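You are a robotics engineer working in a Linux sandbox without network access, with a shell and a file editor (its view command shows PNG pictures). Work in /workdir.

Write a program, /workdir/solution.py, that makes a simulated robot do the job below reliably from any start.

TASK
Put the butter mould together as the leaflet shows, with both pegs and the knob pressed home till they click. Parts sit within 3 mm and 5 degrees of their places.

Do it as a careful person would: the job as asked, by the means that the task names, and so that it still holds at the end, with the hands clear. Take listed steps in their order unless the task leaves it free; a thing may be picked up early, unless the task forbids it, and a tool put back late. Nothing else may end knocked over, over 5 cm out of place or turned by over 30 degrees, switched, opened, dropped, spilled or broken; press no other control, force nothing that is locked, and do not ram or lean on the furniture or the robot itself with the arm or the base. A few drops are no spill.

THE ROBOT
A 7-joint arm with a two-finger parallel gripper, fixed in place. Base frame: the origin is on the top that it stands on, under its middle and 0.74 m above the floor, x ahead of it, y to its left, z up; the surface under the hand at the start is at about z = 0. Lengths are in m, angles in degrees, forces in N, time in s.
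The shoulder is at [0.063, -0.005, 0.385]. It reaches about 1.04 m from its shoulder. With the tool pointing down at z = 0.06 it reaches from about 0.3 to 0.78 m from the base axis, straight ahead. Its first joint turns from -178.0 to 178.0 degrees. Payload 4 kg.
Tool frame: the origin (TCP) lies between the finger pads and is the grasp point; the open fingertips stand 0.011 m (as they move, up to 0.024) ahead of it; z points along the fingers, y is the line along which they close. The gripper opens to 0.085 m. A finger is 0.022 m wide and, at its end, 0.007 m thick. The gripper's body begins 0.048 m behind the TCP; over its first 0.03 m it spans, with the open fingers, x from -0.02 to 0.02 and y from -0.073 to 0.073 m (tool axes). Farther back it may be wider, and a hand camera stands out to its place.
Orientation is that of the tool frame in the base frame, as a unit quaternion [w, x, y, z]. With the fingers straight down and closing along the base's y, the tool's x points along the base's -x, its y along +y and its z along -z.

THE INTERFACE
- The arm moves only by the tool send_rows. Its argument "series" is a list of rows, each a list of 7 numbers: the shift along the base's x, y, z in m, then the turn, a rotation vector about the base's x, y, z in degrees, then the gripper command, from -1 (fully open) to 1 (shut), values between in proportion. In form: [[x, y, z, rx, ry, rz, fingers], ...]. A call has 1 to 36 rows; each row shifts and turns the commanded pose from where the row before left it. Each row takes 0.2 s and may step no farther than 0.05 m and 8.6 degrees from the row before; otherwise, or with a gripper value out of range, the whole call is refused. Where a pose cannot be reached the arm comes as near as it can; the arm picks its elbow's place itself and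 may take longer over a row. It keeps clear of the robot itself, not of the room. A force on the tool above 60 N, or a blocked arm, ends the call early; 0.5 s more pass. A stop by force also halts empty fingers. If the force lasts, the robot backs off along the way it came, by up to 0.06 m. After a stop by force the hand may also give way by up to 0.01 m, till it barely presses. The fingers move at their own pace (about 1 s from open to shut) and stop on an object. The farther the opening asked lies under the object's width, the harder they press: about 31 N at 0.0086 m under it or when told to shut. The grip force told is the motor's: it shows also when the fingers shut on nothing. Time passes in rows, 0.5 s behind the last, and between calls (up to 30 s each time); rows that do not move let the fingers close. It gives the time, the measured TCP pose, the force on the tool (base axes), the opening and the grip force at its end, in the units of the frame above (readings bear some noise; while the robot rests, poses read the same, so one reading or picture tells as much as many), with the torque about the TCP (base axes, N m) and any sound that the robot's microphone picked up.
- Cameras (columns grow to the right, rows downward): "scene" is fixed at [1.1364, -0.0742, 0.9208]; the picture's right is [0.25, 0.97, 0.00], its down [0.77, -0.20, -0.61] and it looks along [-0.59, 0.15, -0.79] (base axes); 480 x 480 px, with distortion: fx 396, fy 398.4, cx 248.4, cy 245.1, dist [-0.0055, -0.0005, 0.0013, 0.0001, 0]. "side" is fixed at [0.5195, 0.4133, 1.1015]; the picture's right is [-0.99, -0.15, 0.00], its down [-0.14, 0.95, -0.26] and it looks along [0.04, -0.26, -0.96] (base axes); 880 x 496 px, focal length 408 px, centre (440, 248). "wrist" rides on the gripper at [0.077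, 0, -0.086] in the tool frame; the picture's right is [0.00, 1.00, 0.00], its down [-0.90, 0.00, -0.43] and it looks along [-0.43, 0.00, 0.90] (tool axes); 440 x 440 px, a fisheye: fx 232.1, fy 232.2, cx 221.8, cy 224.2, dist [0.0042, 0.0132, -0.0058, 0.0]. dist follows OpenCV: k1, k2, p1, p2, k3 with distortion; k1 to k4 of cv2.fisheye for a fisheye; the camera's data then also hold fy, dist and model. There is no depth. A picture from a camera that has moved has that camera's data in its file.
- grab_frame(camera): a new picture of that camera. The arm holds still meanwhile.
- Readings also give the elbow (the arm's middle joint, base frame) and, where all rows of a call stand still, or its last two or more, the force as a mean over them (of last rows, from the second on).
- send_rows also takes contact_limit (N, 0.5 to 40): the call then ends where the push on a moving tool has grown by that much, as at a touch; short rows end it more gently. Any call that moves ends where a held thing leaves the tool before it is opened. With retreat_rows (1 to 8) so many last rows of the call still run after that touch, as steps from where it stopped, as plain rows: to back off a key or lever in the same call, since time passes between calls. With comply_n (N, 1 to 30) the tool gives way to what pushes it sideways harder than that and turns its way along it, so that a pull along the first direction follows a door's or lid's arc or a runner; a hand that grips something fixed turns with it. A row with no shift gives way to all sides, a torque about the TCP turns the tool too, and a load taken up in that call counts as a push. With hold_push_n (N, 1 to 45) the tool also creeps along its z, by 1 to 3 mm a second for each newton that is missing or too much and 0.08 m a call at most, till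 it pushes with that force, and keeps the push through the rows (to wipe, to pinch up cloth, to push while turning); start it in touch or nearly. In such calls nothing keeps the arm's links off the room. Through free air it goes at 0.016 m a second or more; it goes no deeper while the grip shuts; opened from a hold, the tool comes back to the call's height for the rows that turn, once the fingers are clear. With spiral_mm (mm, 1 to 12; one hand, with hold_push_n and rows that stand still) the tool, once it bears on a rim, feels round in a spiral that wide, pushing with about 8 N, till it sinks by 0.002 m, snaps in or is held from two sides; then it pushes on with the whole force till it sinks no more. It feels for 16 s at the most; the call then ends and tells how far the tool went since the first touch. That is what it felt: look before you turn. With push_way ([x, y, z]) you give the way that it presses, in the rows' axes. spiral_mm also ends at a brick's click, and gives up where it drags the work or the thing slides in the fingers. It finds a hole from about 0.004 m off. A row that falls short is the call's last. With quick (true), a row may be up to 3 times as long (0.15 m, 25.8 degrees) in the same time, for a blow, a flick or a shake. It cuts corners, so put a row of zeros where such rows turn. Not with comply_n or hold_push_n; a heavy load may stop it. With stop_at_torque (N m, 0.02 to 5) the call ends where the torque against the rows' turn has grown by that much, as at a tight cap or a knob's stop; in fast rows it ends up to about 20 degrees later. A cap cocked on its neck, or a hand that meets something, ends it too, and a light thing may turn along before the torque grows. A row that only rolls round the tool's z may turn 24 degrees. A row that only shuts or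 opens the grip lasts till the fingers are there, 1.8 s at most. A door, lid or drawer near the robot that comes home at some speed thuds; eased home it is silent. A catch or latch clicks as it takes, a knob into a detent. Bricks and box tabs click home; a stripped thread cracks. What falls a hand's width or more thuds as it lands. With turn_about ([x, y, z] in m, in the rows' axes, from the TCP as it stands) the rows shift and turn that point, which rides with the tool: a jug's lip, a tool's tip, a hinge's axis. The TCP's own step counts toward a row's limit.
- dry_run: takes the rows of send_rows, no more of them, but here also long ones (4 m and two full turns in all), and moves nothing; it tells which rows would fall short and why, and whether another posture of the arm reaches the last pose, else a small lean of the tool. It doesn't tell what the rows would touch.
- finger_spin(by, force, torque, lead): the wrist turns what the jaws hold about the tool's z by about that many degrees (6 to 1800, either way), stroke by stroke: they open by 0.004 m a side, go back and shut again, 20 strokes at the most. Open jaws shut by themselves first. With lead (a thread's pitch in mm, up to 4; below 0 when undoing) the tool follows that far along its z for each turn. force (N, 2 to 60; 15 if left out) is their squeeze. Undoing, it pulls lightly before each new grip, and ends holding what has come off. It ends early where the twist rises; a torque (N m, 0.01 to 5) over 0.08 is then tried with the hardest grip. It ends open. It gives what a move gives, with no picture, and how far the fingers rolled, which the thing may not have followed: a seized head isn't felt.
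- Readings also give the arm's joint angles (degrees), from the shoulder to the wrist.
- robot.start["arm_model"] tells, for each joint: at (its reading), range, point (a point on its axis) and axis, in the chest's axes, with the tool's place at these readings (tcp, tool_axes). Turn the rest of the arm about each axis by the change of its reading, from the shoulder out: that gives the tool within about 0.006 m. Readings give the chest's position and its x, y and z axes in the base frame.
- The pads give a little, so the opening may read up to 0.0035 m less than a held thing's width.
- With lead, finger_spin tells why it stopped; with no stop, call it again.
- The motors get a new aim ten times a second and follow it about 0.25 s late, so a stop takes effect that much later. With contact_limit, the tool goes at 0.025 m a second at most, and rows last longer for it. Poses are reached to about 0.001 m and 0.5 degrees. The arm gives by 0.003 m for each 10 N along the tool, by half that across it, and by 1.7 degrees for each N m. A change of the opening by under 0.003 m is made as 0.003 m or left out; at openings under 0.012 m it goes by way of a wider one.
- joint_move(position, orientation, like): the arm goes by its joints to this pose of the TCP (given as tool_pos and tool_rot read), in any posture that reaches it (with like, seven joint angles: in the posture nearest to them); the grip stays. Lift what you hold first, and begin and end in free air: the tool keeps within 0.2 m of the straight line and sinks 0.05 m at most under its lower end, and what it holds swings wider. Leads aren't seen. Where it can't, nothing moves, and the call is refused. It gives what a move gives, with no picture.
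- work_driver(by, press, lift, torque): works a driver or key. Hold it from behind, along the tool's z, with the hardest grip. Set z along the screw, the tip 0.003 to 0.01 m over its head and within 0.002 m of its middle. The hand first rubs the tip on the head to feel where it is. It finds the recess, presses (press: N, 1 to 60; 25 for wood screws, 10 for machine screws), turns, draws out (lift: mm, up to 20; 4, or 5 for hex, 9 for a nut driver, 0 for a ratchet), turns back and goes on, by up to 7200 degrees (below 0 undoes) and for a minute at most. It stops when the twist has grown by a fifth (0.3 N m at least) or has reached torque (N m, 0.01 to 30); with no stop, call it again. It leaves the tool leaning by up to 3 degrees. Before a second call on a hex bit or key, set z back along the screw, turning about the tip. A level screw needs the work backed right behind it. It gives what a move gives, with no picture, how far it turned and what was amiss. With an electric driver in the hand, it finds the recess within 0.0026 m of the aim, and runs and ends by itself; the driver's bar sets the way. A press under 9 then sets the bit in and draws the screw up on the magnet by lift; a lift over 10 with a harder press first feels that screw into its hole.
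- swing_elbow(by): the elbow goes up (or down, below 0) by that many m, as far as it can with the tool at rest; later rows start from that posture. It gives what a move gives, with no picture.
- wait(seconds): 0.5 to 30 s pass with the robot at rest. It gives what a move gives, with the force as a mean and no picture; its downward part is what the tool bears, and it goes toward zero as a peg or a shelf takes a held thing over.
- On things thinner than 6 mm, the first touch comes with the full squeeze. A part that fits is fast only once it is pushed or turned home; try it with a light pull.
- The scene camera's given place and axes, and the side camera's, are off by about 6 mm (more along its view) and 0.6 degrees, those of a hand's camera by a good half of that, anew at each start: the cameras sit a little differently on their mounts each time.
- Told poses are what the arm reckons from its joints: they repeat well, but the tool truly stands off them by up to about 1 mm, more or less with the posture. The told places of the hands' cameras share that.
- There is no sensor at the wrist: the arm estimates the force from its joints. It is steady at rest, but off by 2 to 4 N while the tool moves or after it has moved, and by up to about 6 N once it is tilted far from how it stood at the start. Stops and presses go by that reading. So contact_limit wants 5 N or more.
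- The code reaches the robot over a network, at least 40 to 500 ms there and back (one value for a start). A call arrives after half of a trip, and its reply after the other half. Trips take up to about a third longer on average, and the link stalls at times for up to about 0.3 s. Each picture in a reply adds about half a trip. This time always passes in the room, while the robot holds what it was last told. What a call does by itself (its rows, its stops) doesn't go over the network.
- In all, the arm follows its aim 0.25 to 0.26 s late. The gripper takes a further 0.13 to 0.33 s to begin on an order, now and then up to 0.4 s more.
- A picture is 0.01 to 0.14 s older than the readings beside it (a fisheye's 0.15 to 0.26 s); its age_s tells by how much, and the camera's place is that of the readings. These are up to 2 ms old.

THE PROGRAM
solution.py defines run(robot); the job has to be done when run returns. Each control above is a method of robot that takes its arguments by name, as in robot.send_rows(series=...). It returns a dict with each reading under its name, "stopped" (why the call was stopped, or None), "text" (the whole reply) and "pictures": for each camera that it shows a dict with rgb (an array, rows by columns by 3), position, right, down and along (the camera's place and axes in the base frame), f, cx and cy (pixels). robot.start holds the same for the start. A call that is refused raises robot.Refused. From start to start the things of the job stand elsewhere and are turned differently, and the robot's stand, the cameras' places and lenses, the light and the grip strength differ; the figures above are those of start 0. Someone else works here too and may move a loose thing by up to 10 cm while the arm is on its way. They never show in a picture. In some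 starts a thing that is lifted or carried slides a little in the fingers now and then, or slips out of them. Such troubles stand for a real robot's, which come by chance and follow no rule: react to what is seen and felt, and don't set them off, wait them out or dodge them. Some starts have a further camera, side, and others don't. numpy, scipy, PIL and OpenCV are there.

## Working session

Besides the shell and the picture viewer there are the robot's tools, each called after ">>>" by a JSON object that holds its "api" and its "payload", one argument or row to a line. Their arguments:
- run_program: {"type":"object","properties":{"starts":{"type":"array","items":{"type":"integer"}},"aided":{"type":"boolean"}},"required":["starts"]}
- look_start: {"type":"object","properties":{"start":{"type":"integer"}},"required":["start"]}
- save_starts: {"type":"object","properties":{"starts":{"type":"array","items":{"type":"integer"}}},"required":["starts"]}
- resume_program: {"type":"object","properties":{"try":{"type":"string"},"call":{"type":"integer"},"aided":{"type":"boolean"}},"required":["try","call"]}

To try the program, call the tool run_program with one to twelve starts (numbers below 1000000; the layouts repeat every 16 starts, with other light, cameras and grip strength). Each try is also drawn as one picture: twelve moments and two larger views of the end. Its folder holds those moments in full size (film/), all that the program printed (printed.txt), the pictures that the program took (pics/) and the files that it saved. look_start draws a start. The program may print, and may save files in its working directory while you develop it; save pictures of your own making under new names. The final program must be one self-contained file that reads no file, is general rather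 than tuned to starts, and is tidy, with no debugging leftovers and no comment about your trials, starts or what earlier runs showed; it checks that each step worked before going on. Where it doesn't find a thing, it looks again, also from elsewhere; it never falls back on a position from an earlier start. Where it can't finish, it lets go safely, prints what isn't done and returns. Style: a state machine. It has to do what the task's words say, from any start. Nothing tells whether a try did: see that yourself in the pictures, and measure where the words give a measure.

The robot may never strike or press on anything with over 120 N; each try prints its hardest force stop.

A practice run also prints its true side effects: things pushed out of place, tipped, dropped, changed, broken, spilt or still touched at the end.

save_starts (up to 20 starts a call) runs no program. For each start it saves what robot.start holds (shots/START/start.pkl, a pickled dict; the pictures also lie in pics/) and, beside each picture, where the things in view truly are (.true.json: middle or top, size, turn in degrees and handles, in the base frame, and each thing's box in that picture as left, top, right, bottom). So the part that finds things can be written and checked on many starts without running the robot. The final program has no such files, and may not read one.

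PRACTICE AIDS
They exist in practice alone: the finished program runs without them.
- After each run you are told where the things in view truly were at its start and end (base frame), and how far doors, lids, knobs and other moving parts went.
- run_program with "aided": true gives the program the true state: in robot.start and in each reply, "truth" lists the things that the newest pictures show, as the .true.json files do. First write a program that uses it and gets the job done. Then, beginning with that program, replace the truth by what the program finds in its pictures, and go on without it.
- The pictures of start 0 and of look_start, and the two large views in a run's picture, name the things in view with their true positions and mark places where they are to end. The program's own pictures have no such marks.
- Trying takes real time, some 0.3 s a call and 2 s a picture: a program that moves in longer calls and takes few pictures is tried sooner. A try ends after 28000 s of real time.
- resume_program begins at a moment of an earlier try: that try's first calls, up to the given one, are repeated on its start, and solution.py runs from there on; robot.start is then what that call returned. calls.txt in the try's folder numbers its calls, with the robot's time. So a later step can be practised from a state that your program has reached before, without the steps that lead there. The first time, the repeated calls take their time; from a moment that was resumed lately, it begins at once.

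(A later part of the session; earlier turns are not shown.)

```bash
cd /workdir; cat src/30_vision.py
```

```text
# ---------------------------------------------------------------- pictures

def soft(x, width):
    return 1 / (1 + np.exp(np.clip(-x / width, -30, 30)))


class Camera:
    """What is learnt of the hand's camera: how it sits on its mount, and the table's colour in it."""

    def __init__(self):
        self.mount = np.eye(4)
        self.margin = 12
        self.table = None

    def learn_colour(self, views):
        rgb = np.concatenate([view.image[30:230:3, 80:360:3].reshape(-1, 3) for view in views])
        chroma = np.log((rgb[:, [0, 2]] + 6) / (rgb[:, [1]] + 6))
        counts, *edges = np.histogram2d(*chroma.T, bins=60, range=[(-0.9, -0.15), (-0.6, 0.3)], weights=rgb[:, 1])
        peak = np.unravel_index(ndimage.gaussian_filter(counts, 2).argmax(), counts.shape)
        near = np.linalg.norm(chroma - [edge[k] for edge, k in zip(edges, peak)], axis=1) < 0.1
        self.table = np.median(rgb[near], axis=0)


class View:
    """One picture of the hand's fisheye camera."""

    def __init__(self, picture, camera, tool, opening):
        self.camera, self.tool = camera, tool
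        axes = np.c_[picture["right"], picture["down"], picture["along"]]
        self.told = pose(Rotation.from_matrix(axes).as_matrix(), picture["position"])
        self.focal = np.array([picture["f"], picture.get("fy", picture["f"])], float)
        self.centre = np.array([picture["cx"], picture["cy"]], float)
        self.dist = np.asarray(picture["dist"], float)
        self.image = cv2.GaussianBlur(np.asarray(picture["rgb"], np.float32), (0, 0), 0.6)
        fingers = self.silhouette(hand(round(opening / MM))[0].pieces, tool, camera.margin)
        rows, columns = np.indices(fingers.shape)
        self.clear = np.pad(~fingers[4:-4, 4:-4], 4)
        self.clear &= np.hypot(columns - self.centre[0], rows - self.centre[1]) < 0.53 * fingers.shape[1]

    @property
    def T(self):
        return self.told @ self.camera.mount

    @property
    def eye(self):
        return self.T[:3, 3]

    def from_hand(self):
        """The same view with the tool frame in place of the base frame."""
        view = copy.copy(self)
        view.told = inv(self.tool) @ self.told
        return view

    def project(self, P):
        x, y, z = np.moveaxis(apply(inv(self.T), P), -1, 0)
        r = np.maximum(np.hypot(x, y), 1e-12)
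        a = np.minimum(np.arctan2(r, z), 1.6)
        d, a2 = self.dist, a * a
        s = a * (1 + a2 * (d[0] + a2 * (d[1] + a2 * (d[2] + a2 * d[3])))) / r
        return np.stack([x * s, y * s], -1) * self.focal + self.centre

    def sees(self, q):
        column, row = np.moveaxis(np.clip(np.rint(q), 0, np.array(self.clear.shape[::-1]) - 1).astype(int), -1, 0)
        return self.clear[row, column]

    def silhouette(self, pieces, T, grown=0):
        mask = np.zeros(self.image.shape[:2], np.uint8)
        for piece in pieces:
            q = np.rint(self.project(apply(T, piece.outline)) * 8).astype(np.int32)
            cv2.fillConvexPoly(mask, cv2.convexHull(q), 1, shift=3)
        return grow(mask, grown)

    def uncarved(self):
        """The same view without thin bright lines, such as those of a carving."""
        view = copy.copy(self)
        view.image = cv2.morphologyEx(self.image, cv2.MORPH_OPEN, cv2.getStructuringElement(cv2.MORPH_ELLIPSE, (9, 9)))
        return view

    def colours(self):
        """How well each pixel suits each material."""
        level = np.log((cv2.GaussianBlur(self.image, (0, 0), 0.6) + 6) / (self.camera.table + 6)).astype(np.float32)
        red, blue = level[..., 0] - level[..., 1], level[..., 2] - level[..., 1]
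        glare = soft(self.image[..., 0] - min(238, 1.72 * self.camera.table[0]), 4)
        table = soft(0.15 - red, 0.025) * soft(blue + 0.15, 0.03) * (1 - glare)
        warm = soft(red - blue - 0.42 + 0.07 * glare + 0.1 * soft(-0.2 - level[..., 1], 0.05), 0.03)
        dark = soft(blue + 0.45 * red - 0.13, 0.03) * (1 - glare)
        yellow = soft(-blue - 0.62 * red, 0.03)
        grey = (1 - table) * (1 - warm)
        cream = glare * (0.5 + 0.5 * soft(0.03 - blue, 0.02))
        return dict(table=table, wood=warm, beech=np.maximum(warm * (1 - 0.5 * dark), cream),
                    carved=np.maximum(warm * (0.6 + 0.4 * dark), cream), walnut=warm * (0.1 + 0.9 * dark),
                    brass=np.maximum(warm * (0.3 * (1 - dark) + 0.7 * yellow), 0.9 * glare),
                    white=grey * np.maximum(soft(level[..., 0] - 0.45, 0.05), glare) + 0.4 * warm,
                    slate=grey * (1 - 0.3 * glare) + 0.6 * warm)


def grow(mask, by):
    disc = cv2.getStructuringElement(cv2.MORPH_ELLIPSE, (2 * by + 1, 2 * by + 1))
    return cv2.dilate(mask.astype(np.uint8), disc) > 0


def sample(image, q):
    q = np.asarray(q, np.float32)
    flat = q.reshape(-1, 2)
    rows = np.resize(flat, (-(-max(len(flat), 1) // 1024), 1024, 2))
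    out = cv2.remap(image, rows, None, cv2.INTER_LINEAR, borderMode=cv2.BORDER_REPLICATE)
    return out.reshape((-1,) + image.shape[2:])[:len(flat)].reshape(q.shape[:-1] + image.shape[2:])


# ---------------------------------------------------------------- fitting shapes to edges

def visible_contour(view, shape, T, others):
    """The shape's contour at pose T, less what is hidden and what runs too close together to tell apart."""
    local, tangent = shape.contour(apply(inv(T), view.eye))
    P = apply(T, local)
    q = view.project(P)
    keep = view.sees(q)
    for other in others:
        back = inv(other.T)
        keep[keep] = ~other.kind.shape.hides(apply(back, P[keep]), apply(back, view.eye), 0.3 * MM)
    local, P, q, tangent = local[keep], P[keep], q[keep], tangent[keep]
    along = view.project(P + tangent @ T[:3, :3].T * 0.2 * MM) - q
    keep = np.linalg.norm(along, axis=1) > 0.3 * view.focal[0] * 0.2 * MM / np.linalg.norm(P - view.eye, axis=1)
    normal = unit(along)[:, ::-1] * (1, -1)
    if len(q) > 1:
        i, j = cKDTree(q).query_pairs(5.0, output_type="ndarray").T
        gap = np.abs(((q[j] - q[i]) * normal[i]).sum(1))
        crowded = (np.abs((normal[i] * normal[j]).sum(1)) > 0.95) & (gap > 0.9) & (gap < 2.8)
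        top = np.where(P[i, 2] > P[j, 2] + 3 * MM, i, np.where(P[j, 2] > P[i, 2] + 3 * MM, j, -1))
        keep[i[crowded & (top != i)]] = keep[j[crowded & (top != j)]] = False
    return local[keep], normal[keep]


def find_edges(view, q, normal, reach):
    """For each point, the offset (px) along its normal of the likeliest edge, and that edge's strength."""
    s = np.arange(-reach - 1.5, reach + 1.51, 0.5)
    side = normal[:, ::-1] * (1, -1)
    line = q[:, None] + s[None, :, None] * normal[:, None]
    colour = sum(sample(view.image, line + k * side[:, None]) for k in (-1.4, 0, 1.4)) / 3
    level = (colour[:, 2:] + colour[:, :-2]).mean(2) / 2
    slope = np.linalg.norm(colour[:, 2:] - colour[:, :-2], axis=2) / np.sqrt(level + 25) * 11
    s = s[1:-1]
    peak = (slope[:, 1:-1] >= slope[:, :-2]) & (slope[:, 1:-1] > slope[:, 2:])
    merit = np.where(peak, np.sqrt(slope[:, 1:-1]) * np.exp(-0.5 * (s[1:-1] / (0.8 * reach)) ** 2), 0)
    k = merit.argmax(1) + 1
    rows = np.arange(len(q))
    a, b, c = slope[rows, k - 1], slope[rows, k], slope[rows, k + 1]
    offset = s[k] + 0.25 * np.clip((a - c) / np.minimum(a - 2 * b + c, -1e-6), -1, 1)
    return offset, np.where(merit.max(1) > 0, b, 0)


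def edge_terms(view, contour, T, reach):
    """Per contour point: its place, how its picture moves along the normal with it, the edge's offset, a weight."""
    P, normal = apply(T, contour[0]), contour[1]
    q = view.project(P)
    offset, strength = find_edges(view, q, normal, reach)
    grad = np.stack([((view.project(P + 1e-5 * e) - q) * normal).sum(1) / 1e-5 for e in np.eye(3)], 1)
    return P, grad, offset, np.clip((strength - 4) / 12, 0, 1) / (1 + (offset / (0.3 * reach)) ** 2) ** 2


def jacobian(frame, P, grad):
    R = frame[:3, :3]
    return np.c_[grad @ R, np.cross(P - frame[:3, 3], grad) @ R]


def spread(*mm_and_degrees):
    return np.r_[np.array(mm_and_degrees[:3]) * MM, np.radians(mm_and_degrees[3:])]


def fit(shape, T, views, others, frame, sigma, reaches):
    """Moves the shape from T till its contour lies on the edges; `sigma` is how far it may be off in `frame`.

    Gives the pose, and the share of the contour that has found an edge, the worst direction counting half.
    """
    start, d = inv(frame) @ T, np.zeros(6)
    views = [view.uncarved() for view in views] if shape is BLOCK.shape else views
    for k, reach in enumerate(reaches):
        if k % 3 == 0:
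            contours = [(view, visible_contour(view, shape, T, others)) for view in views]
        terms = [edge_terms(view, contour, T, reach) for view, contour in contours if len(contour[0])]
        if sum(len(term[0]) for term in terms) < 8:
            return T, 0.0
        P, grad, offset, weight = map(np.concatenate, zip(*terms))
        J = jacobian(moved(frame, frame[:3, :3] @ d[:3]), P, grad)
        d = d + np.linalg.solve(J.T @ (J * weight[:, None]) + np.diag(sigma ** -2.0),
                                J.T @ (weight * offset) - d / sigma ** 2)
        T = frame @ step_pose(d) @ start
    J = jacobian(frame_at(P.mean(0)), P, grad)[:, :2]
    every = J.T @ J + np.eye(2)
    weakest = linalg.eigvalsh(J.T @ (J * weight[:, None]), every)[0]
    return T, float(weight.mean() + weakest) / 2


def advantage(view, shape, T, U):
    """How much better the shape lies on the view's edges at U than at T, where the two differ (-1 to 1)."""
    view, shares = view.uncarved() if shape is BLOCK.shape else view, []
    for A, B in ((T, U), (U, T)):
        local, normal = visible_contour(view, shape, A, [])
        q = view.project(apply(A, local))
        differs = np.clip(np.abs(((view.project(apply(B, local)) - q) * normal).sum(1)) - 1.3, 0, 1)
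        offset, strength = find_edges(view, q, normal, 1.5)
        shares.append(differs @ (np.clip((strength - 4) / 8, 0, 1) * (np.abs(offset) < 1.2)) / (differs.sum() + 4))
    return shares[1] - shares[0]


SLIDES = ((0, 0, 0), (3, 0, 0), (7, 0, 0), (12, 0, 0), (-3, 0, 0), (0, 4, 0), (0, -4, 0), (0, 0, 7), (0, 0, -7),
          (3, 0, 15), (3, 0, -15), (0, 0, 30), (0, 0, -30), (0, 0, 45), (0, 0, -45))


def slid_to(view, kind, seat, pads, doubt):
    """The pose to which a held thing has plainly slid from its seat, or None; z of the frame `pads` points down.

    With `doubt`, there is cause to think that it has, and less proof will do.
    """
    leeway, found = spread(1, 0.3, 3, 0.4, 4, 0.5), []
    for down, along, degrees in SLIDES:
        T = pads @ shift(along * MM, 0, down * MM) @ spin(Y, degrees) @ inv(pads) @ seat
        T = fit(kind.shape, T, [view], [], pads, leeway, (6, 5, 4, 3, 2.5, 2.5))[0]
        T, support = fit(kind.shape, T, [view], [], pads, leeway / 3, (3, 2.5, 2.5))
        d, proof = pose_step(inv(pads) @ T @ inv(seat) @ pads), advantage(view, kind.shape, seat, T)
        odd = 20 * abs(d[0]) + 5 * abs(d[2]) + 15 * max(-d[2], 0) + 0.15 * abs(d[4])
        found.append((support + proof / 2 - odd, proof, T))
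    _, proof, T = max(found, key=lambda entry: entry[0])
    way = np.linalg.norm(apply(T, kind.corners) - apply(seat, kind.corners), axis=1).max()
    return T if proof > (0.25 if doubt else 0.35) and way > (1.5 if doubt else 2.6) * MM else None


def calibrate(camera, shape, T, views):
    """Fits the pose of a thing that stands on the table together with the camera's seat on its mount."""
    sigma = np.r_[spread(30, 30, 0.1, 0.05, 0.05, 7), spread(2, 2, 2, 0.2, 0.2, 0.2)]
    level = pose(turn(Z, heading(T[:3, 0])), np.r_[T[:2, 3], 0])
    for reach in (10, 10, 8, 8, 6, 6, 4, 4, 3, 3, 2.5, 2.5):
        H = np.diag(sigma ** -2.0)
        g = -H @ np.r_[pose_step(inv(level) @ T), pose_step(camera.mount)]
        for view in views:
            contour = visible_contour(view, shape, T, [])
            if len(contour[0]):
                P, grad, offset, weight = edge_terms(view, contour, T, reach)
                J = np.c_[jacobian(T, P, grad), -jacobian(view.T, P, grad)]
                H, g = H + J.T @ (J * weight[:, None]), g + J.T @ (weight * offset)
        d = np.linalg.solve(H, g)
        T, camera.mount = T @ step_pose(d[:6]), camera.mount @ step_pose(d[6:])
    camera.margin = 5
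    return T


# ---------------------------------------------------------------- finding things

def unexplained(view, kind, others):
    """The view's map of the kind's colour, toned down where other things account for it."""
    colour = view.colours[kind.colour].copy()
    for other in others:
        if other.kind.holds or other.kind.colour == "wood" and not kind.round or other.kind.colour == kind.colour:
            mask = view.silhouette(other.kind.shape.pieces, other.T, 1)
            colour[mask] = np.minimum(colour[mask], 0.3 if kind.colour != "slate" else 0.5)
    return colour


def colour_match(kind, T, views, others):
    """How much more of the kind's colour lies inside its outline than just round it."""
    inside, outside = [np.zeros(0)], [np.full(5, 0.5)]
    for view in views:
        if view.sees(view.project(apply(T, kind.middle))):
            body = view.silhouette(kind.dyed, T)
            colour = unexplained(view, kind, others)
            inside.append(colour[~grow(~body, 1) & view.clear])
            outside.append(colour[grow(body, 4) & ~grow(body, 1) & view.clear])
    inside, outside = np.concatenate(inside), np.concatenate(outside)
    return float(inside.mean() - outside.mean()) if len(inside) > 10 else 0.0


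@functools.lru_cache(maxsize=None)
def probes(kind, rest):
    """Points in a resting thing, most just under its top, and points in the air round it, with weights."""
    T, step = kind.rests[rest], max(2 * MM, kind.radius / 22)
    corners = apply(T, kind.corners)
    x, y = [np.arange(-n, n + 1) * step for n in np.ceil((np.abs(corners[:, :2]).max(0) + 10 * MM) / step + 1)]
    z = np.arange(corners[:, 2].max() - 2 * MM, 0, -max(2 * MM, step / 2))
    P = np.stack(np.meshgrid(x, y, z, indexing="ij"), -1).reshape(-1, len(z), 3)
    depth = np.min([piece.distance(apply(inv(T), P)) for piece in kind.dyed], axis=0)
    depth = np.maximum(depth, -0.5 * MM)
    top = (depth < depth.min(1, keepdims=True) + 0.2 * MM).argmax(1)
    P, depth = P[np.arange(len(P)), top], depth.min(1)
    inner, outer = P[depth < 0], P[(depth > 2 * MM) & (depth < 3 * MM + max(4 * MM, step))]
    inner, outer = [Q[np.random.default_rng(0).permutation(len(Q))[:100]] for Q in (inner, outer)]
    if kind.holds:
        inner = np.r_[inner, apply(T, kind.flesh[:len(inner) // 2])]
    return np.r_[inner, outer], np.r_[np.full(len(inner), 1 / len(inner)), np.full(len(outer), -1 / len(outer))]


class Chart:
    """The colours that a set of views agree on, over a patch of the table and the air above it."""

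    def __init__(self, views, low, high, cell=3 * MM):
        self.views, self.cell, self.storeys = views, cell, {}
        self.grid = np.stack(np.meshgrid(*[np.arange(a, b, cell) for a, b in zip(low, high)], indexing="ij"), -1)

    def layer(self, images, storey):
        """The agreement of the images, one for each view, at the height of a storey."""
        if storey not in self.storeys:
            P = np.dstack([self.grid, np.full(self.grid.shape[:2], storey * 2 * self.cell)])
            pixels = [view.project(P).astype(np.float32) for view in self.views]
            weights = np.array([view.sees(q) * np.clip(unit(view.eye - P)[..., 2] - 0.5, 0, 1) ** 2
                                for view, q in zip(self.views, pixels)], np.float32)
            self.storeys[storey] = list(zip(pixels, weights / (weights.sum(0) + 1e-4)))
        return sum(weight * cv2.remap(np.sqrt(image), q, None, cv2.INTER_LINEAR)
                   for image, (q, weight) in zip(images, self.storeys[storey])) ** 2

    def propose(self, kind, rest, level, images, allowed, count):
        """The poses at which the images best fill the kind's outline."""
        points, weight = probes(kind, rest)
        storeys, storey = np.unique(np.rint((points[:, 2] + level) / (2 * self.cell)).astype(int), return_inverse=True)
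        volume = np.array([self.layer(images, k) for k in storeys])
        filled = ndimage.uniform_filter(volume[np.bincount(storey[weight > 0]).argmax()], 1 + 2 * int(kind.round) * 3)
        allowed = allowed & (filled > (0.1 if kind.round else 0.25))
        if kind.radius > 42 * self.cell:
            allowed[::2], allowed[:, ::2] = False, False
        cells = np.flatnonzero(allowed)
        upright = kind.round and abs(kind.rests[rest][2, 2]) > 0.99
        period = 180 if any(abs((kind.rests[rest] @ F @ inv(kind.rests[rest]))[0, 0] + 1) < 1e-3 and
                            (kind.rests[rest] @ F @ inv(kind.rests[rest]))[2, 2] > 0.99 for F in kind.flips) else 360
        yaws = [0] if upright else np.arange(0, period, np.clip(round(0.3 / kind.radius), 4, 15))
        found = []
        for yaw in yaws:
            i, j = np.rint(points @ turn(Z, yaw)[:2].T / self.cell).astype(int).T
            score = volume.take(cells[:, None] + (storey * allowed.shape[0] + i) * allowed.shape[1] + j, mode="clip") @ weight
            best = np.argsort(-score)[:150]
            found += [(score[k], *self.grid.reshape(-1, 2)[cells[k]], yaw) for k in best if score[k] > 0.15]
        found, chosen = np.array(sorted(found, reverse=True)).reshape(-1, 4), []
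        while len(found) and len(chosen) < count:
            score, x, y, yaw = found[0]
            chosen.append((score, shift(x, y, level) @ spin(Z, yaw) @ kind.rests[rest]))
            found = found[(np.hypot(found[:, 1] - x, found[:, 2] - y) > max(8 * MM, 0.3 * kind.radius))
                          | (np.abs(wrap(found[:, 3] - yaw, period)) > 35)]
        return chosen
```

```bash
cd /workdir; cat src/35_world.py src/40_arm.py
```

```text
# ---------------------------------------------------------------- what is where

def best_views(views, p, count):
    """The views that see the point best: from near and from above."""
    ray = [view.eye - p for view in views]
    merit = [r[2] / np.linalg.norm(r) ** 2 * view.sees(view.project(p)) for view, r in zip(views, ray)]
    return [views[k] for k in np.argsort(merit)[::-1][:count] if merit[k] > 0.35 * max(merit)]


def canonical(kind, T):
    """The same pose of a round thing, turned about its axis till its x points as far down as it can."""
    if not kind.round:
        return T
    return T @ spin(Z, heading(-T[2, :2]) if abs(T[2, 2]) < 0.999 else -heading(T[:3, 0]))


LEVELS = (0.0, 8 * MM, 16 * MM)


class World:
    """The table and the things on it."""

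    LOW, HIGH = np.array([-0.2, -0.8]), np.array([1.05, 0.85])

    def __init__(self):
        self.mould, self.leaflet = Thing(BASE), Thing(LEAFLET)
        self.boards = [Thing(BOARD), Thing(RACK)]
        kinds = [YOKE, LONG_SIDE, LONG_SIDE, SHORT_END, SHORT_END, PLUNGER, BLOCK, KNOB, COLLAR, PEG, PEG]
        self.loose = [Thing(kind) for kind in kinds]
        self.stand = Thing(STAND, np.eye(4))
        self.edges, self.rim = None, np.zeros((0, 2))

    def things(self, *but):
        every = [self.leaflet, self.mould, *self.boards, *self.loose]
        return [thing for thing in every if thing.T is not None and thing not in but]

    def near(self, p, reach, *but):
        return [thing for thing in self.things(*but) if np.linalg.norm(thing.middle - p) < reach + thing.kind.radius]

    def gaps(self, P, *but, reach=0.04):
        """Each point's distance, up to `reach`, from the table and the things on it."""
        flat = P.reshape(-1, 3)
        gap = np.minimum(flat[:, 2], reach)
        low, high = flat.min(0), flat.max(0)
        for thing in self.things(*but) + [self.stand]:
            berth = 0.02 if thing is self.leaflet else 0.0
            corners = apply(thing.T, thing.kind.corners)
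            if (corners.min(0) < high + reach + berth).all() and (corners.max(0) > low - reach - berth).all():
                local = apply(inv(thing.T), flat)
                near = np.flatnonzero((np.abs(local - thing.kind.middle) < thing.kind.half + reach + berth).all(1))
                gap[near] = np.minimum(gap[near], thing.kind.shape.distance(local[near]) - berth)
        return gap.reshape(P.shape[:-1])

    def learn_table(self, chart):
        green = chart.layer([view.colours["table"] for view in chart.views], 0) > 0.7
        green = ndimage.binary_opening(green, iterations=2)
        labels, _ = ndimage.label(green)
        sizes = np.bincount(labels[green])
        self.widen_table(chart.grid[green & (sizes > 0.05 * sizes.max())[labels]])

    def widen_table(self, points):
        hull = ConvexHull(np.r_[self.rim, points[:, :2]])
        self.edges, self.rim = hull.equations, hull.points[hull.vertices]

    def screen(self, view):
        """Takes the leaflet's drawings out of a view, and tones down the floor beyond the table."""
        if self.leaflet.T is not None:
            view.clear &= ~view.silhouette(LEAFLET.shape.pieces, self.leaflet.T, 4)
        t = np.linspace(0, 1, 25)[:, None]
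        rim = np.concatenate([a + t * (b - a) for a, b in zip(self.rim, np.roll(self.rim, -1, axis=0))])
        top = np.zeros(view.clear.shape, np.uint8)
        cv2.fillPoly(top, [np.rint(view.project(np.c_[rim, np.zeros(len(rim))])).astype(np.int32)], 1)
        beyond = ndimage.distance_transform_edt(top == 0) * view.eye[2] / view.focal[0]
        for name in ("walnut", "carved"):
            view.colours[name] *= np.interp(beyond, (7 * MM, 16 * MM), (1, 0.3)).astype(np.float32)
        return view

    def chart(self, views, p=None, reach=0.0):
        """A chart of the whole table, or of a patch round p."""
        low, high = self.rim.min(0) - 0.1, self.rim.max(0) + 0.1
        if p is not None:
            low, high = p[:2] - reach, p[:2] + reach
        return Chart(views, low, high)

    def inland(self, P):
        """How far the points lie inside the table's edge."""
        return -(P[..., :2] @ self.edges[:, :2].T + self.edges[:, 2]).max(-1)

    def clashes(self, kind, T, others):
        for other in others:
            if bool(other.kind.holds) == bool(kind.holds) or "slate" not in (kind.colour, other.kind.colour):
                theirs = kind.shape.distance(apply(inv(T) @ other.T, other.kind.flesh))
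                if np.mean(other.distance(apply(T, kind.flesh)) < 0) > 0.2 or np.mean(theirs < 0) > 0.2:
                    return True
        return False

    def stands(self, kind, T, others):
        """Whether something bears a thing at this pose."""
        P = apply(T, kind.skin)
        lowest = P[:, 2].min()
        borne = lowest < 22 * MM or any(other.distance(P).min() < 7 * MM for other in others)
        return lowest > -7 * MM and borne

    def judge(self, kind, T, views, reaches, leeway=1.0, but=()):
        """Fits a thing of this kind from T; gives how well it then explains the pictures, and the pose."""
        middle = apply(T, kind.middle)
        others = self.near(middle, kind.radius + 0.08, *but)
        views = best_views(views, middle, 3)
        lean = 0.1 if not kind.holds else 8 if kind.round else 0.06 / kind.radius
        sigma = leeway * spread(3, 3, 1.5 if kind.holds else 0.1, lean, lean, 4)
        hiding = [other for other in others if other.kind.colour != "slate" or not kind.round or abs(T[2, 2]) > 0.9]
        T, support = fit(kind.shape, T, views, hiding, frame_at(middle), sigma, reaches)
        if not support or self.clashes(kind, T, others) or not self.stands(kind, T, others):
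            return 0.0, T
        return support + colour_match(kind, T, views, others), canonical(kind, T)

    def search(self, thing, chart, anyhow=False):
        """The best (score, pose) for the thing all over the chart; `anyhow` allows for its having been dropped."""
        kind = thing.kind
        rests = range(len(kind.rests) if anyhow or kind.round else 1)
        levels = [0.0] + [8 * MM] * bool(kind.holds) + [20 * MM, 32 * MM, 50 * MM, 96 * MM] * anyhow
        images = [unexplained(view, kind, self.things(thing)) for view in chart.views]
        allowed = self.inland(chart.grid) > (-0.025 if kind.round else 0.012)
        proposals = [(score, T, 0.1 * rest ** 0.5) for rest, level in itertools.product(rests, levels)
                     for score, T in chart.propose(kind, rest, level, images, allowed, 8)]
        proposals.sort(key=lambda proposal: proposal[2] - proposal[0])
        reaches = (24, 24, 16, 12, 8, 6) if kind is LEAFLET else (7, 6, 5, 4, 3, 3)
        judged = [(*self.judge(kind, T, chart.views, reaches, but=[thing]), odd)
                  for _, T, odd in proposals[:48 if anyhow else 16]]
        return max(judged, key=lambda entry: entry[0] - 0.3 * entry[2], default=(0.0, None))[:2]

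    def find(self, thing, chart, anyhow=False):
        score, T = self.search(thing, chart, anyhow)
        thing.T = T if score > (0.7 if thing.kind.holds else 0.6) else None

    def track(self, thing, views, closely=False, anyhow=False):
        """Follows a part from where it was last seen, and looks round about if it is no longer there; tells if it is seen."""
        kind, middle = thing.kind, thing.middle
        score, T = self.judge(kind, thing.T, views, (7, 6, 5, 4, 3, 3), but=[thing])
        for reach, enough in ((0.025, np.inf if closely or kind.round else 1.3), (0.15, 1.05)):
            if score < enough:
                found = self.search(thing, self.chart(views, middle, reach + kind.radius), anyhow)
                if found[0] > score + 0.02:
                    score, T = found
        if score > 0.8:
            thing.T = self.levelled(kind, T, views, [thing])
        return score > 0.8

    def levelled(self, kind, T, views, but):
        """Where a thing lies flat on the table or a board, its pose fitted with that in mind."""
        for rest, flip in itertools.product(kind.rests, kind.flips):
            up = T[:3, :3] @ flip[:3, :3] @ rest[2, :3]
            if np.abs(rest[2, :3]).max() > 0.999 and angle(up, Z) < (7 if kind.round else 2.5):
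                middle = apply(T, kind.middle)
                flat = frame_at(middle) @ pose(aligning(up, Z)) @ frame_at(-middle) @ T
                lowest = apply(flat, kind.corners)[:, 2].min()
                level = min(LEVELS, key=lambda z: abs(z - lowest))
                if abs(level - lowest) < 3.5 * MM:
                    others = [other for other in self.near(middle, kind.radius + 0.08, *but) if other.kind.holds]
                    return fit(kind.shape, moved(flat, (level - lowest) * Z), views, others, frame_at(middle),
                               spread(2, 2, 0.02, 0.01, 0.01, 2), (3, 3, 2.5, 2.5))[0]
        return T

    def sight_mould(self, views):
        """Fits the mould to the views, and looks for it in them if it has been moved; tells whether it is seen."""
        mould = self.mould
        shape, others = mould.kind.shape, self.near(mould.middle, 0.2, mould)
        steady, loose = spread(0.3, 0.3, 0.15, 0.02, 0.02, 0.15), spread(3, 3, 0.15, 0.02, 0.02, 1.5)
        level = shift(*mould.T[:2, 3]) @ spin(Z, heading(mould.T[:3, 0]))
        T, support = fit(shape, level, views, others, level, steady, (3, 3, 2.5, 2.5))
        U, better = fit(shape, level, views, others, level, loose, (9, 7, 5, 4, 3, 2.5, 2.5))
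        if max(support, better) < 0.33:
            score, found = self.search(mould, self.chart(views, mould.middle, 0.28))
            if score > 0.6:
                level = min((found @ flip for flip in BASE.flips), key=lambda F: angle(F[:3, 0], T[:3, 0]))
                U, better = fit(shape, level, views, others, level, loose, (6, 4, 3, 2.5, 2.5))
        if better > support + 0.04:
            T, support = U, better
        if support > 0.33:
            mould.T = T
        return support > 0.33

    def astray(self, step, T):
        """By how many m and degrees a part at T is off its place."""
        kind, goal = step.kind, self.mould.T @ step.T
        distance = np.linalg.norm(apply(T, kind.middle) - apply(goal, kind.middle))
        return distance, min(angle(T[:3, 2], (goal @ flip)[:3, 2]) if kind.round else apart(T, goal @ flip)[1]
                             for flip in kind.flips)

    def build_in(self, part, step):
        """Makes a part that sits in its place one with the mould."""
        self.loose.remove(part)
        shape = copy.deepcopy(self.mould.kind.shape).add(step.kind.shape, step.T)
        self.mould.kind = Kind("mould", shape, BASE.colour, flips=[Z], dyed=PLINTH)

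    def find_boards(self, chart):
        for board in self.boards:
            if board.T is None:
                self.find(board, chart)
            if board.T is not None:
                self.widen_table(apply(board.T, board.kind.corners))
        board = self.boards[0]
        if board.T is not None:
            def holder_seen(T):
                spot = apply(T, PEG_HOLDER.pieces[0].centre)
                views = best_views(chart.views, spot, 3)
                return fit(PEG_HOLDER, T, views, [], frame_at(spot), spread(1, 1, 0.3, 0.1, 0.1, 0.5), (4, 3, 3))[1]
            board.T = max((board.T @ spin(Z, yaw) for yaw in (0, 90, 180, 270)), key=holder_seen)
# ---------------------------------------------------------------- the arm

def tool_pose(p, yaw, pitch=0.0):
    """Fingers down, the camera looking toward heading `yaw`; `pitch` swings the fingers that way."""
    return pose(turn(Z, yaw) @ turn(Y, 180 - pitch), p)


class Kinematics:
    """Shoulder-elbow-wrist model of the arm, good enough to choose postures."""

    def __init__(self, start):
        model = start["arm_model"]
        points = np.array(model["point"]) + start["chest position"]
        self.shoulder = np.r_[points[0, :2], points[1, 2]]
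        self.upper = np.linalg.norm(points[3] - points[1])
        self.fore = np.linalg.norm(points[5] - points[3])
        self.hand = np.linalg.norm(np.array(model["tcp"]) - model["point"][5])
        self.range = np.array(model["range"], float)

    def forward(self, q):
        upper = turn(Z, q[0]) @ turn(Y, q[1]) @ turn(Z, -q[2])
        fore = upper @ turn(Y, q[3])
        hand = fore @ turn(Z, -q[4]) @ turn(Y, q[5]) @ turn(Z, 180 - q[6])
        return pose(hand, self.shoulder + self.upper * upper[:, 2] + self.fore * fore[:, 2] + self.hand * hand[:, 2])

    def solve(self, T):
        """Joint angles with the elbow upright and the forearm twisted least; None where the pose is out of reach."""
        line = T[:3, 3] - self.hand * T[:3, 2] - self.shoulder
        span = np.linalg.norm(line)
        bend = (span ** 2 - self.upper ** 2 - self.fore ** 2) / (2 * self.upper * self.fore)
        if abs(bend) >= 1:
            return None
        lift = np.arccos((self.upper ** 2 + span ** 2 - self.fore ** 2) / (2 * self.upper * span))
        q1, q2, q4 = heading(line), np.degrees(np.arccos(line[2] / span) - lift), np.degrees(np.arccos(bend))
        R = (turn(Z, q1) @ turn(Y, q2 + q4)).T @ T[:3, :3]
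        q5, q6, q7 = -heading(R[:, 2]), np.degrees(np.arccos(np.clip(R[2, 2], -1, 1))), -heading((R[2, 0], -R[2, 1]))
        if abs(q5) > 90:
            q5, q6, q7 = wrap(q5 + 180), -q6, wrap(q7 + 180)
        return np.array([q1, q2, 0, q4, q5, q6, q7])

    def strain(self, T):
        """How near the joints come to their limits at this tool pose; inf where it is not to be reached."""
        q = self.solve(T)
        if q is None:
            return np.inf
        room = np.minimum(q - self.range[:, 0], self.range[:, 1] - q)
        slack = np.r_[room - (70, 5, 10, 3, 25, 8, 15), q[3] - 22, 160 - abs(q[6] + q[4] * np.cos(np.radians(q[5])))]
        easy = np.array([15, 15, 15, 6, 40, 15, 25, 25, 25])
        sideways = (q[4] * min(1.0, abs(q[5]) / 12) / 65) ** 4
        return (np.clip(1 - slack / easy, 0, 1) ** 2).sum() + sideways if slack.min() > 0 else np.inf

    def outward(self, radius, azimuth, height):
        """The pose with the fingers down and the last joint at mid-range."""
        return tool_pose(np.r_[self.shoulder[:2] + radius * turn(Z, azimuth)[:2, 0], height], azimuth + 180)


class Arm:
    """Moves the robot and keeps track of the pose that it aims at."""

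    def __init__(self, robot):
        self.robot = robot
        self.kinematics = Kinematics(robot.start)
        self.reading = robot.start
        self.aim = self.measured
        self.grip = -1.0
        self.clicked = False

    @property
    def measured(self):
        w, x, y, z = self.reading["tool_rot"]
        return pose(Rotation.from_quat([x, y, z, w]).as_matrix(), self.reading["tool_pos"])

    @property
    def width(self):
        return self.reading["gripper_width"]

    @property
    def joints(self):
        return np.array(self.reading["joint angles"], float)

    def arrived(self, T):
        distance, degrees = apart(T, self.measured)
        return not self.reading["stopped"] and distance < 3 * MM and degrees < 2.5

    def send(self, series, **options):
        self.reading = self.robot.send_rows(series=[[*map(float, row), self.grip] for row in series], **options)
        self.clicked |= "click" in self.reading["text"].lower()

    def follow(self, poses, pace, **options):
        """Runs through the poses, `pace` m to a row at most, and comes to rest; tells whether the last was reached."""
        way = []
        for A, B in zip([self.aim] + poses, poses + poses[-1:]):
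            distance, degrees = apart(A, B)
            n = int(max(distance / pace, degrees / 5)) + 1
            way += [between(A, B, k / n) for k in range(1, n + 1)]
        for first in range(0, len(way), 36):
            series = []
            for T in way[first:first + 36]:
                series.append(np.r_[T[:3, 3] - self.aim[:3, 3], np.degrees(rotvec(T[:3, :3] @ self.aim[:3, :3].T))])
                self.aim = T
            self.send(series, **options)
            if not self.arrived(self.aim):
                self.aim = self.measured
                return False
        self.aim = between(self.aim, self.measured, 0.5)
        return True

    def line(self, T, pace=0.02, **options):
        return self.follow([T], pace, **options)

    def rise(self, by, pace=0.01, **options):
        return self.line(moved(self.aim, by * Z), pace, **options)

    def push_down(self, force, **options):
        self.send([np.zeros(6)] * 4, hold_push_n=force, push_way=[0, 0, -1], **options)
        self.aim = self.measured

    def swing(self, T, like):
        """Goes to T by the joints, into the posture nearest to the one given."""
        x, y, z, w = map(float, Rotation.from_matrix(T[:3, :3]).as_quat())
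        try:
            self.reading = self.robot.joint_move(position=T[:3, 3].tolist(), orientation=[w, x, y, z], like=like.tolist())
        except self.robot.Refused:
            postures = np.linspace(self.joints, like, 8)[1:-1]
            return self.follow([self.kinematics.forward(q) for q in postures] + [T], 0.025)
        there = self.arrived(T)
        self.aim = between(T, self.measured, 0.5 if there else 1.0)
        return there

    def jaws(self, opening):
        self.grip = float(np.clip(1 - 2 * opening / SPAN, -1, 1))
        self.send([np.zeros(6)])
```

```bash
cd /workdir; cat src/45_plan.py
```

```text
# ---------------------------------------------------------------- choosing grips and ways

TILT_LIMIT = 56
BACK = 0.07
MARGINS = ((5 * MM, 0.0), (3.3 * MM, 0.7), (2.2 * MM, 2.0))
REGRIP = 12.0

Plan = collections.namedtuple("Plan", "cost grip width tool opening direct")
Stance = collections.namedtuple("Stance", "cost tool opening")
NOWHERE = Stance(np.inf, None, None)


def crowding(gap):
    """The cost of passing a thing at this distance."""
    return np.where(gap > 0.9 * MM, (3 * MM / np.clip(gap, 0.9 * MM, 6 * MM)) ** 2 - 0.25, np.inf)


def leaning(tools):
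    tilt = np.degrees(np.arccos(np.clip(-tools[..., 2, 2], -1, 1)))
    return np.where(tilt < TILT_LIMIT, (tilt / 25) ** 2, np.inf)


def tip_corners(openings):
    """The corners of both fingertips (tool frame) for each of the openings."""
    corners = [(np.full_like(openings, x), side * (openings / 2 + y), fingertip(openings))
               for x in (-11 * MM, 0, 11 * MM) for y in (0, 7 * MM) for side in (-1, 1)]
    return np.moveaxis(np.array(corners), -1, 0)


@functools.lru_cache(maxsize=None)
def grips(kind):
    """Every way to hold a kind of thing: the tool's poses in its frame, the widths between the pads, the costs."""
    found = []
    offsets = (0, 3, -3, 6, -6) if kind.round else (0,)
    for axis, width, point, awkward in kind.holds:
        _, skin, berth = hand(round(width) + 2)
        skin = np.r_[skin[(berth > 0) & (berth < 8 * MM)], skin[berth == 10 * MM][::3]]
        for side, degrees, offset in itertools.product((1, -1), np.arange(0, 360, 7.5), offsets):
            z = turn(axis, degrees) @ np.roll(axis, 1)
            R = np.c_[np.cross(side * axis, z), side * axis, z]
            for bite, shallow in ((2, 4.0), (4, 2.0), (7, 0.7), (11, 0.2), (16, 0.0)):
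                G = pose(R, np.array(point) * MM + R @ (offset * MM, 0, bite * MM - fingertip(width * MM)))
                inside = apply(inv(G), kind.skin)
                depth = fingertip(width * MM) - inside[np.abs(inside[:, 0]) < 11 * MM, 2].min()
                if depth > 38 * MM or kind.shape.distance(apply(G, skin)).min() < 1.5 * MM:
                    break
                found.append((G, width * MM, awkward + shallow + (offset / 6) ** 2 + max(0, depth / MM - 26) / 6))
    return tuple(map(np.array, zip(*found)))


@functools.lru_cache(maxsize=None)
def table_costs(kind):
    """For each rest and grip, the cost of that grip on a bare table."""
    G, widths, _ = grips(kind)
    costs = []
    for rest in kind.rests:
        tools = (rest @ kind.symmetries)[None] @ G[:, None]
        heights = np.einsum("gsj,gpj->gsp", tools[..., 2, :3], tip_corners(widths)) + tools[..., 2, 3:]
        steady = np.abs(rest[2, :3]).max() > 0.999 or kind is not COLLAR
        costs.append((leaning(tools) + crowding(heights.min(2))).min(1) + (0 if steady else np.inf))
    return np.array(costs)


@functools.lru_cache(maxsize=None)
def onward_costs(kind):
    """For each rest, the cost of getting a thing that lies so on a bare table upright, by regripping if need be."""
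    table, own = table_costs(kind), grips(kind)[2]
    upright = leaning((kind.symmetries[None] @ grips(kind)[0][:, None])).min(1)
    onward = (table + own + upright).min(1)
    for _ in kind.rests:
        onward = np.minimum(onward, (table + own + (table + onward[:, None]).min(0)).min(1) + REGRIP)
    return onward


class Planner:
    """Chooses grips, places and ways that keep the hand clear of things and within the arm's reach."""

    def __init__(self, world, kinematics):
        self.world, self.kinematics = world, kinematics

    def clearance(self, tools, opening, *but):
        _, skin, berth = hand(round(opening / MM))
        return (self.world.gaps(np.array([apply(T, skin) for T in tools]), *but) - berth).min()

    def stance(self, tool, width, part):
        """What it costs to work at this pose, coming or going open along the fingers and shut straight up."""
        back = [tool @ shift(z=-d) for d in (0, 0.012, 0.03, BACK)]
        up = [moved(tool, d * Z) for d in (0, 0.012, 0.03, 0.06, 0.12)]
        cost = self.kinematics.strain(tool) + 0.5 * max(self.kinematics.strain(T) for T in (back[-1], up[-1]))
        if np.isinf(cost):
            return NOWHERE
        shut, best = self.clearance(up[:-1], width, part), NOWHERE
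        for margin, tight in MARGINS:
            if tight + crowding(shut) < best.cost:
                opening = width + 2 * margin
                room = tight + float(crowding(min(shut, self.clearance(back, opening, part))))
                best = min(best, Stance(room, tool, opening), key=lambda stance: stance.cost)
        return best._replace(cost=best.cost + cost + float(leaning(tool)))

    def bounds(self, part, poses, extra, G, widths):
        """The tool poses of each grip on the part at each of its poses, and for each a cost that it can't go under."""
        tools = poses[None] @ G[:, None]
        least = leaning(tools) + extra
        g, s = np.nonzero(np.isfinite(least))
        for k in range(0, len(g), 4000):
            i, j = g[k:k + 4000], s[k:k + 4000]
            tips = np.concatenate([tip_corners(widths[i] + more) for more in (0, 2 * MARGINS[-1][0])], axis=1)
            P = np.einsum("nij,npj->npi", tools[i, j, :3, :3], tips) + tools[i, j, None, :3, 3]
            least[i, j] += crowding(self.world.gaps(P, part, reach=6 * MM).min(1))
        return tools, least

    def best_stance(self, part, tools, least, extra, width, limit):
        best = NOWHERE
        for k in np.argsort(least):
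            if not least[k] < min(limit, best.cost - 0.1):
                break
            stance = self.stance(tools[k], width, part)
            if stance.cost + extra[k] < best.cost:
                best = stance._replace(cost=stance.cost + extra[k])
        return best

    def goal_poses(self, step):
        """The poses at which the part may be let go, and what letting go early costs."""
        early = step.clicks if len(step.clicks) else np.zeros(1)
        poses = [self.world.mould.T @ shift(z=z) @ step.T @ step.kind.symmetries for z in early]
        return np.concatenate(poses), np.repeat(early / (7 * MM), len(poses[0]))

    def fetch(self, part, step, T=None, shunned=()):
        """The best grip on the part: one that takes it to its place, or else to the table for a better one."""
        kind = part.kind
        G, widths, own = grips(kind)
        own = own + sum(4.0 * (np.abs(G - grip).max((1, 2)) < 0.14) for grip in shunned)
        poses = (part.T if T is None else T) @ kind.symmetries
        picks, pick_least = self.bounds(part, poses, 0.0, G, widths)
        usable = np.flatnonzero(np.isfinite(pick_least.min(1)))
        G, widths, own, picks, pick_least = (array[usable] for array in (G, widths, own, picks, pick_least))
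        detour = (table_costs(kind)[:, usable] + onward_costs(kind)[:, None]).min(0) + REGRIP
        goals, early = self.goal_poses(step)
        puts, put_least = self.bounds(part, goals, early if step.kind is kind else np.inf, G, widths)
        least = own + pick_least.min(1) + np.minimum(put_least.min(1), detour)
        best = None
        for g in np.argsort(least)[:400]:
            limit = best.cost - 0.2 if best else np.inf
            if not least[g] < limit:
                break
            pick = self.best_stance(part, picks[g], pick_least[g], np.zeros(len(poses)), widths[g],
                                    limit - least[g] + pick_least[g].min())
            left = limit - own[g] - pick.cost if pick.tool is not None else -np.inf
            put = self.best_stance(part, puts[g], put_least[g], early, widths[g], min(left, detour[g]))
            if min(put.cost, detour[g]) < left:
                best = Plan(own[g] + pick.cost + min(put.cost, detour[g]), G[g], widths[g], pick.tool, pick.opening,
                            put.cost < detour[g])
        return best

    def put(self, part, grip, width, poses, extra):
        """The best stance for letting go of a held part at one of these poses."""
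        tools, least = self.bounds(part, poses, extra, grip[None], np.array([width]))
        return self.best_stance(part, tools[0], least[0], extra, width, np.inf)

    def lay_down(self, part, grip, width, step):
        """The best stance for laying a held part on a free spot of the table, to take it up anew."""
        kind = part.kind
        spots = np.array([(x, y, 0.012) for x in np.arange(0.1, 0.7, 0.02) for y in np.arange(-0.35, 0.6, 0.02)])
        around = spots[:, None] + ring(kind.radius + 0.03, 0, 12)
        free = np.min([np.minimum(thing.distance(spots), thing.distance(around).min(1) + 0.03)
                       for thing in self.world.things(part) + [self.world.stand]], axis=0)
        free = np.minimum(free, self.world.inland(spots) - kind.radius + 0.03)
        radius = np.linalg.norm(spots[:, :2] - self.kinematics.shoulder[:2], axis=1)
        merit = np.minimum(free, 0.11) - 0.4 * np.abs(radius - 0.45) - 0.04 * np.linalg.norm(spots - part.middle, axis=1)
        options = []
        for k in np.argsort(-merit)[:60:15]:
            for rest, onward, steady in zip(kind.rests, onward_costs(kind), np.isfinite(table_costs(kind)).any(1)):
                for yaw in range(0, 360, 45) if steady and np.isfinite(onward) else ():
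                    T = shift(*spots[k, :2]) @ spin(Z, yaw) @ rest
                    stance = self.put(part, grip, width, T @ kind.symmetries, np.zeros(len(kind.symmetries)))
                    options += [(stance.cost + onward, stance, T)] * (stance.tool is not None)
            if options:
                break
        options.sort(key=lambda option: option[0])
        for _, stance, T in options[:6]:
            if step.kind is not kind or self.fetch(part, step, T):
                return stance
        return options[0][1] if options else NOWHERE

    def route(self, A, joints, B, points, *but):
        """The lowest safe way from A to B for these points of the tool frame: up, across and down.

        Gives the poses over A and B and the postures that lead from one to the other; none for a short, straight way.
        """
        K = self.kinematics
        distance, degrees = apart(A, B)
        upright = K.solve(A)
        drift = np.zeros(7) if upright is None else joints - upright
        straight = distance < 0.16 and degrees < 25 and np.abs(drift[:4]).max() < 25
        for height in np.arange(max(A[2, 3], B[2, 3]), 0.5, 0.02):
            up, over = (moved(T, (height - T[2, 3]) * Z) for T in (A, B))
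            if K.solve(over) is None:
                break
            first, last = joints if K.solve(up) is None else K.solve(up) + drift, K.solve(over)
            share = np.linspace(0, 1, 25)
            across = [between(up, over, t) if straight else K.forward(first + t * (last - first)) for t in share]
            legs = 0 if straight else int(abs(last[0] - first[0]) / 65) + 1
            found = up, [first + (last - first) * (k + 1) / legs for k in range(legs)], over
            if self.world.gaps(np.array([apply(T, points) for T in across]), *but).min() > (0.015 if straight else 0.035):
                break
        return found
```

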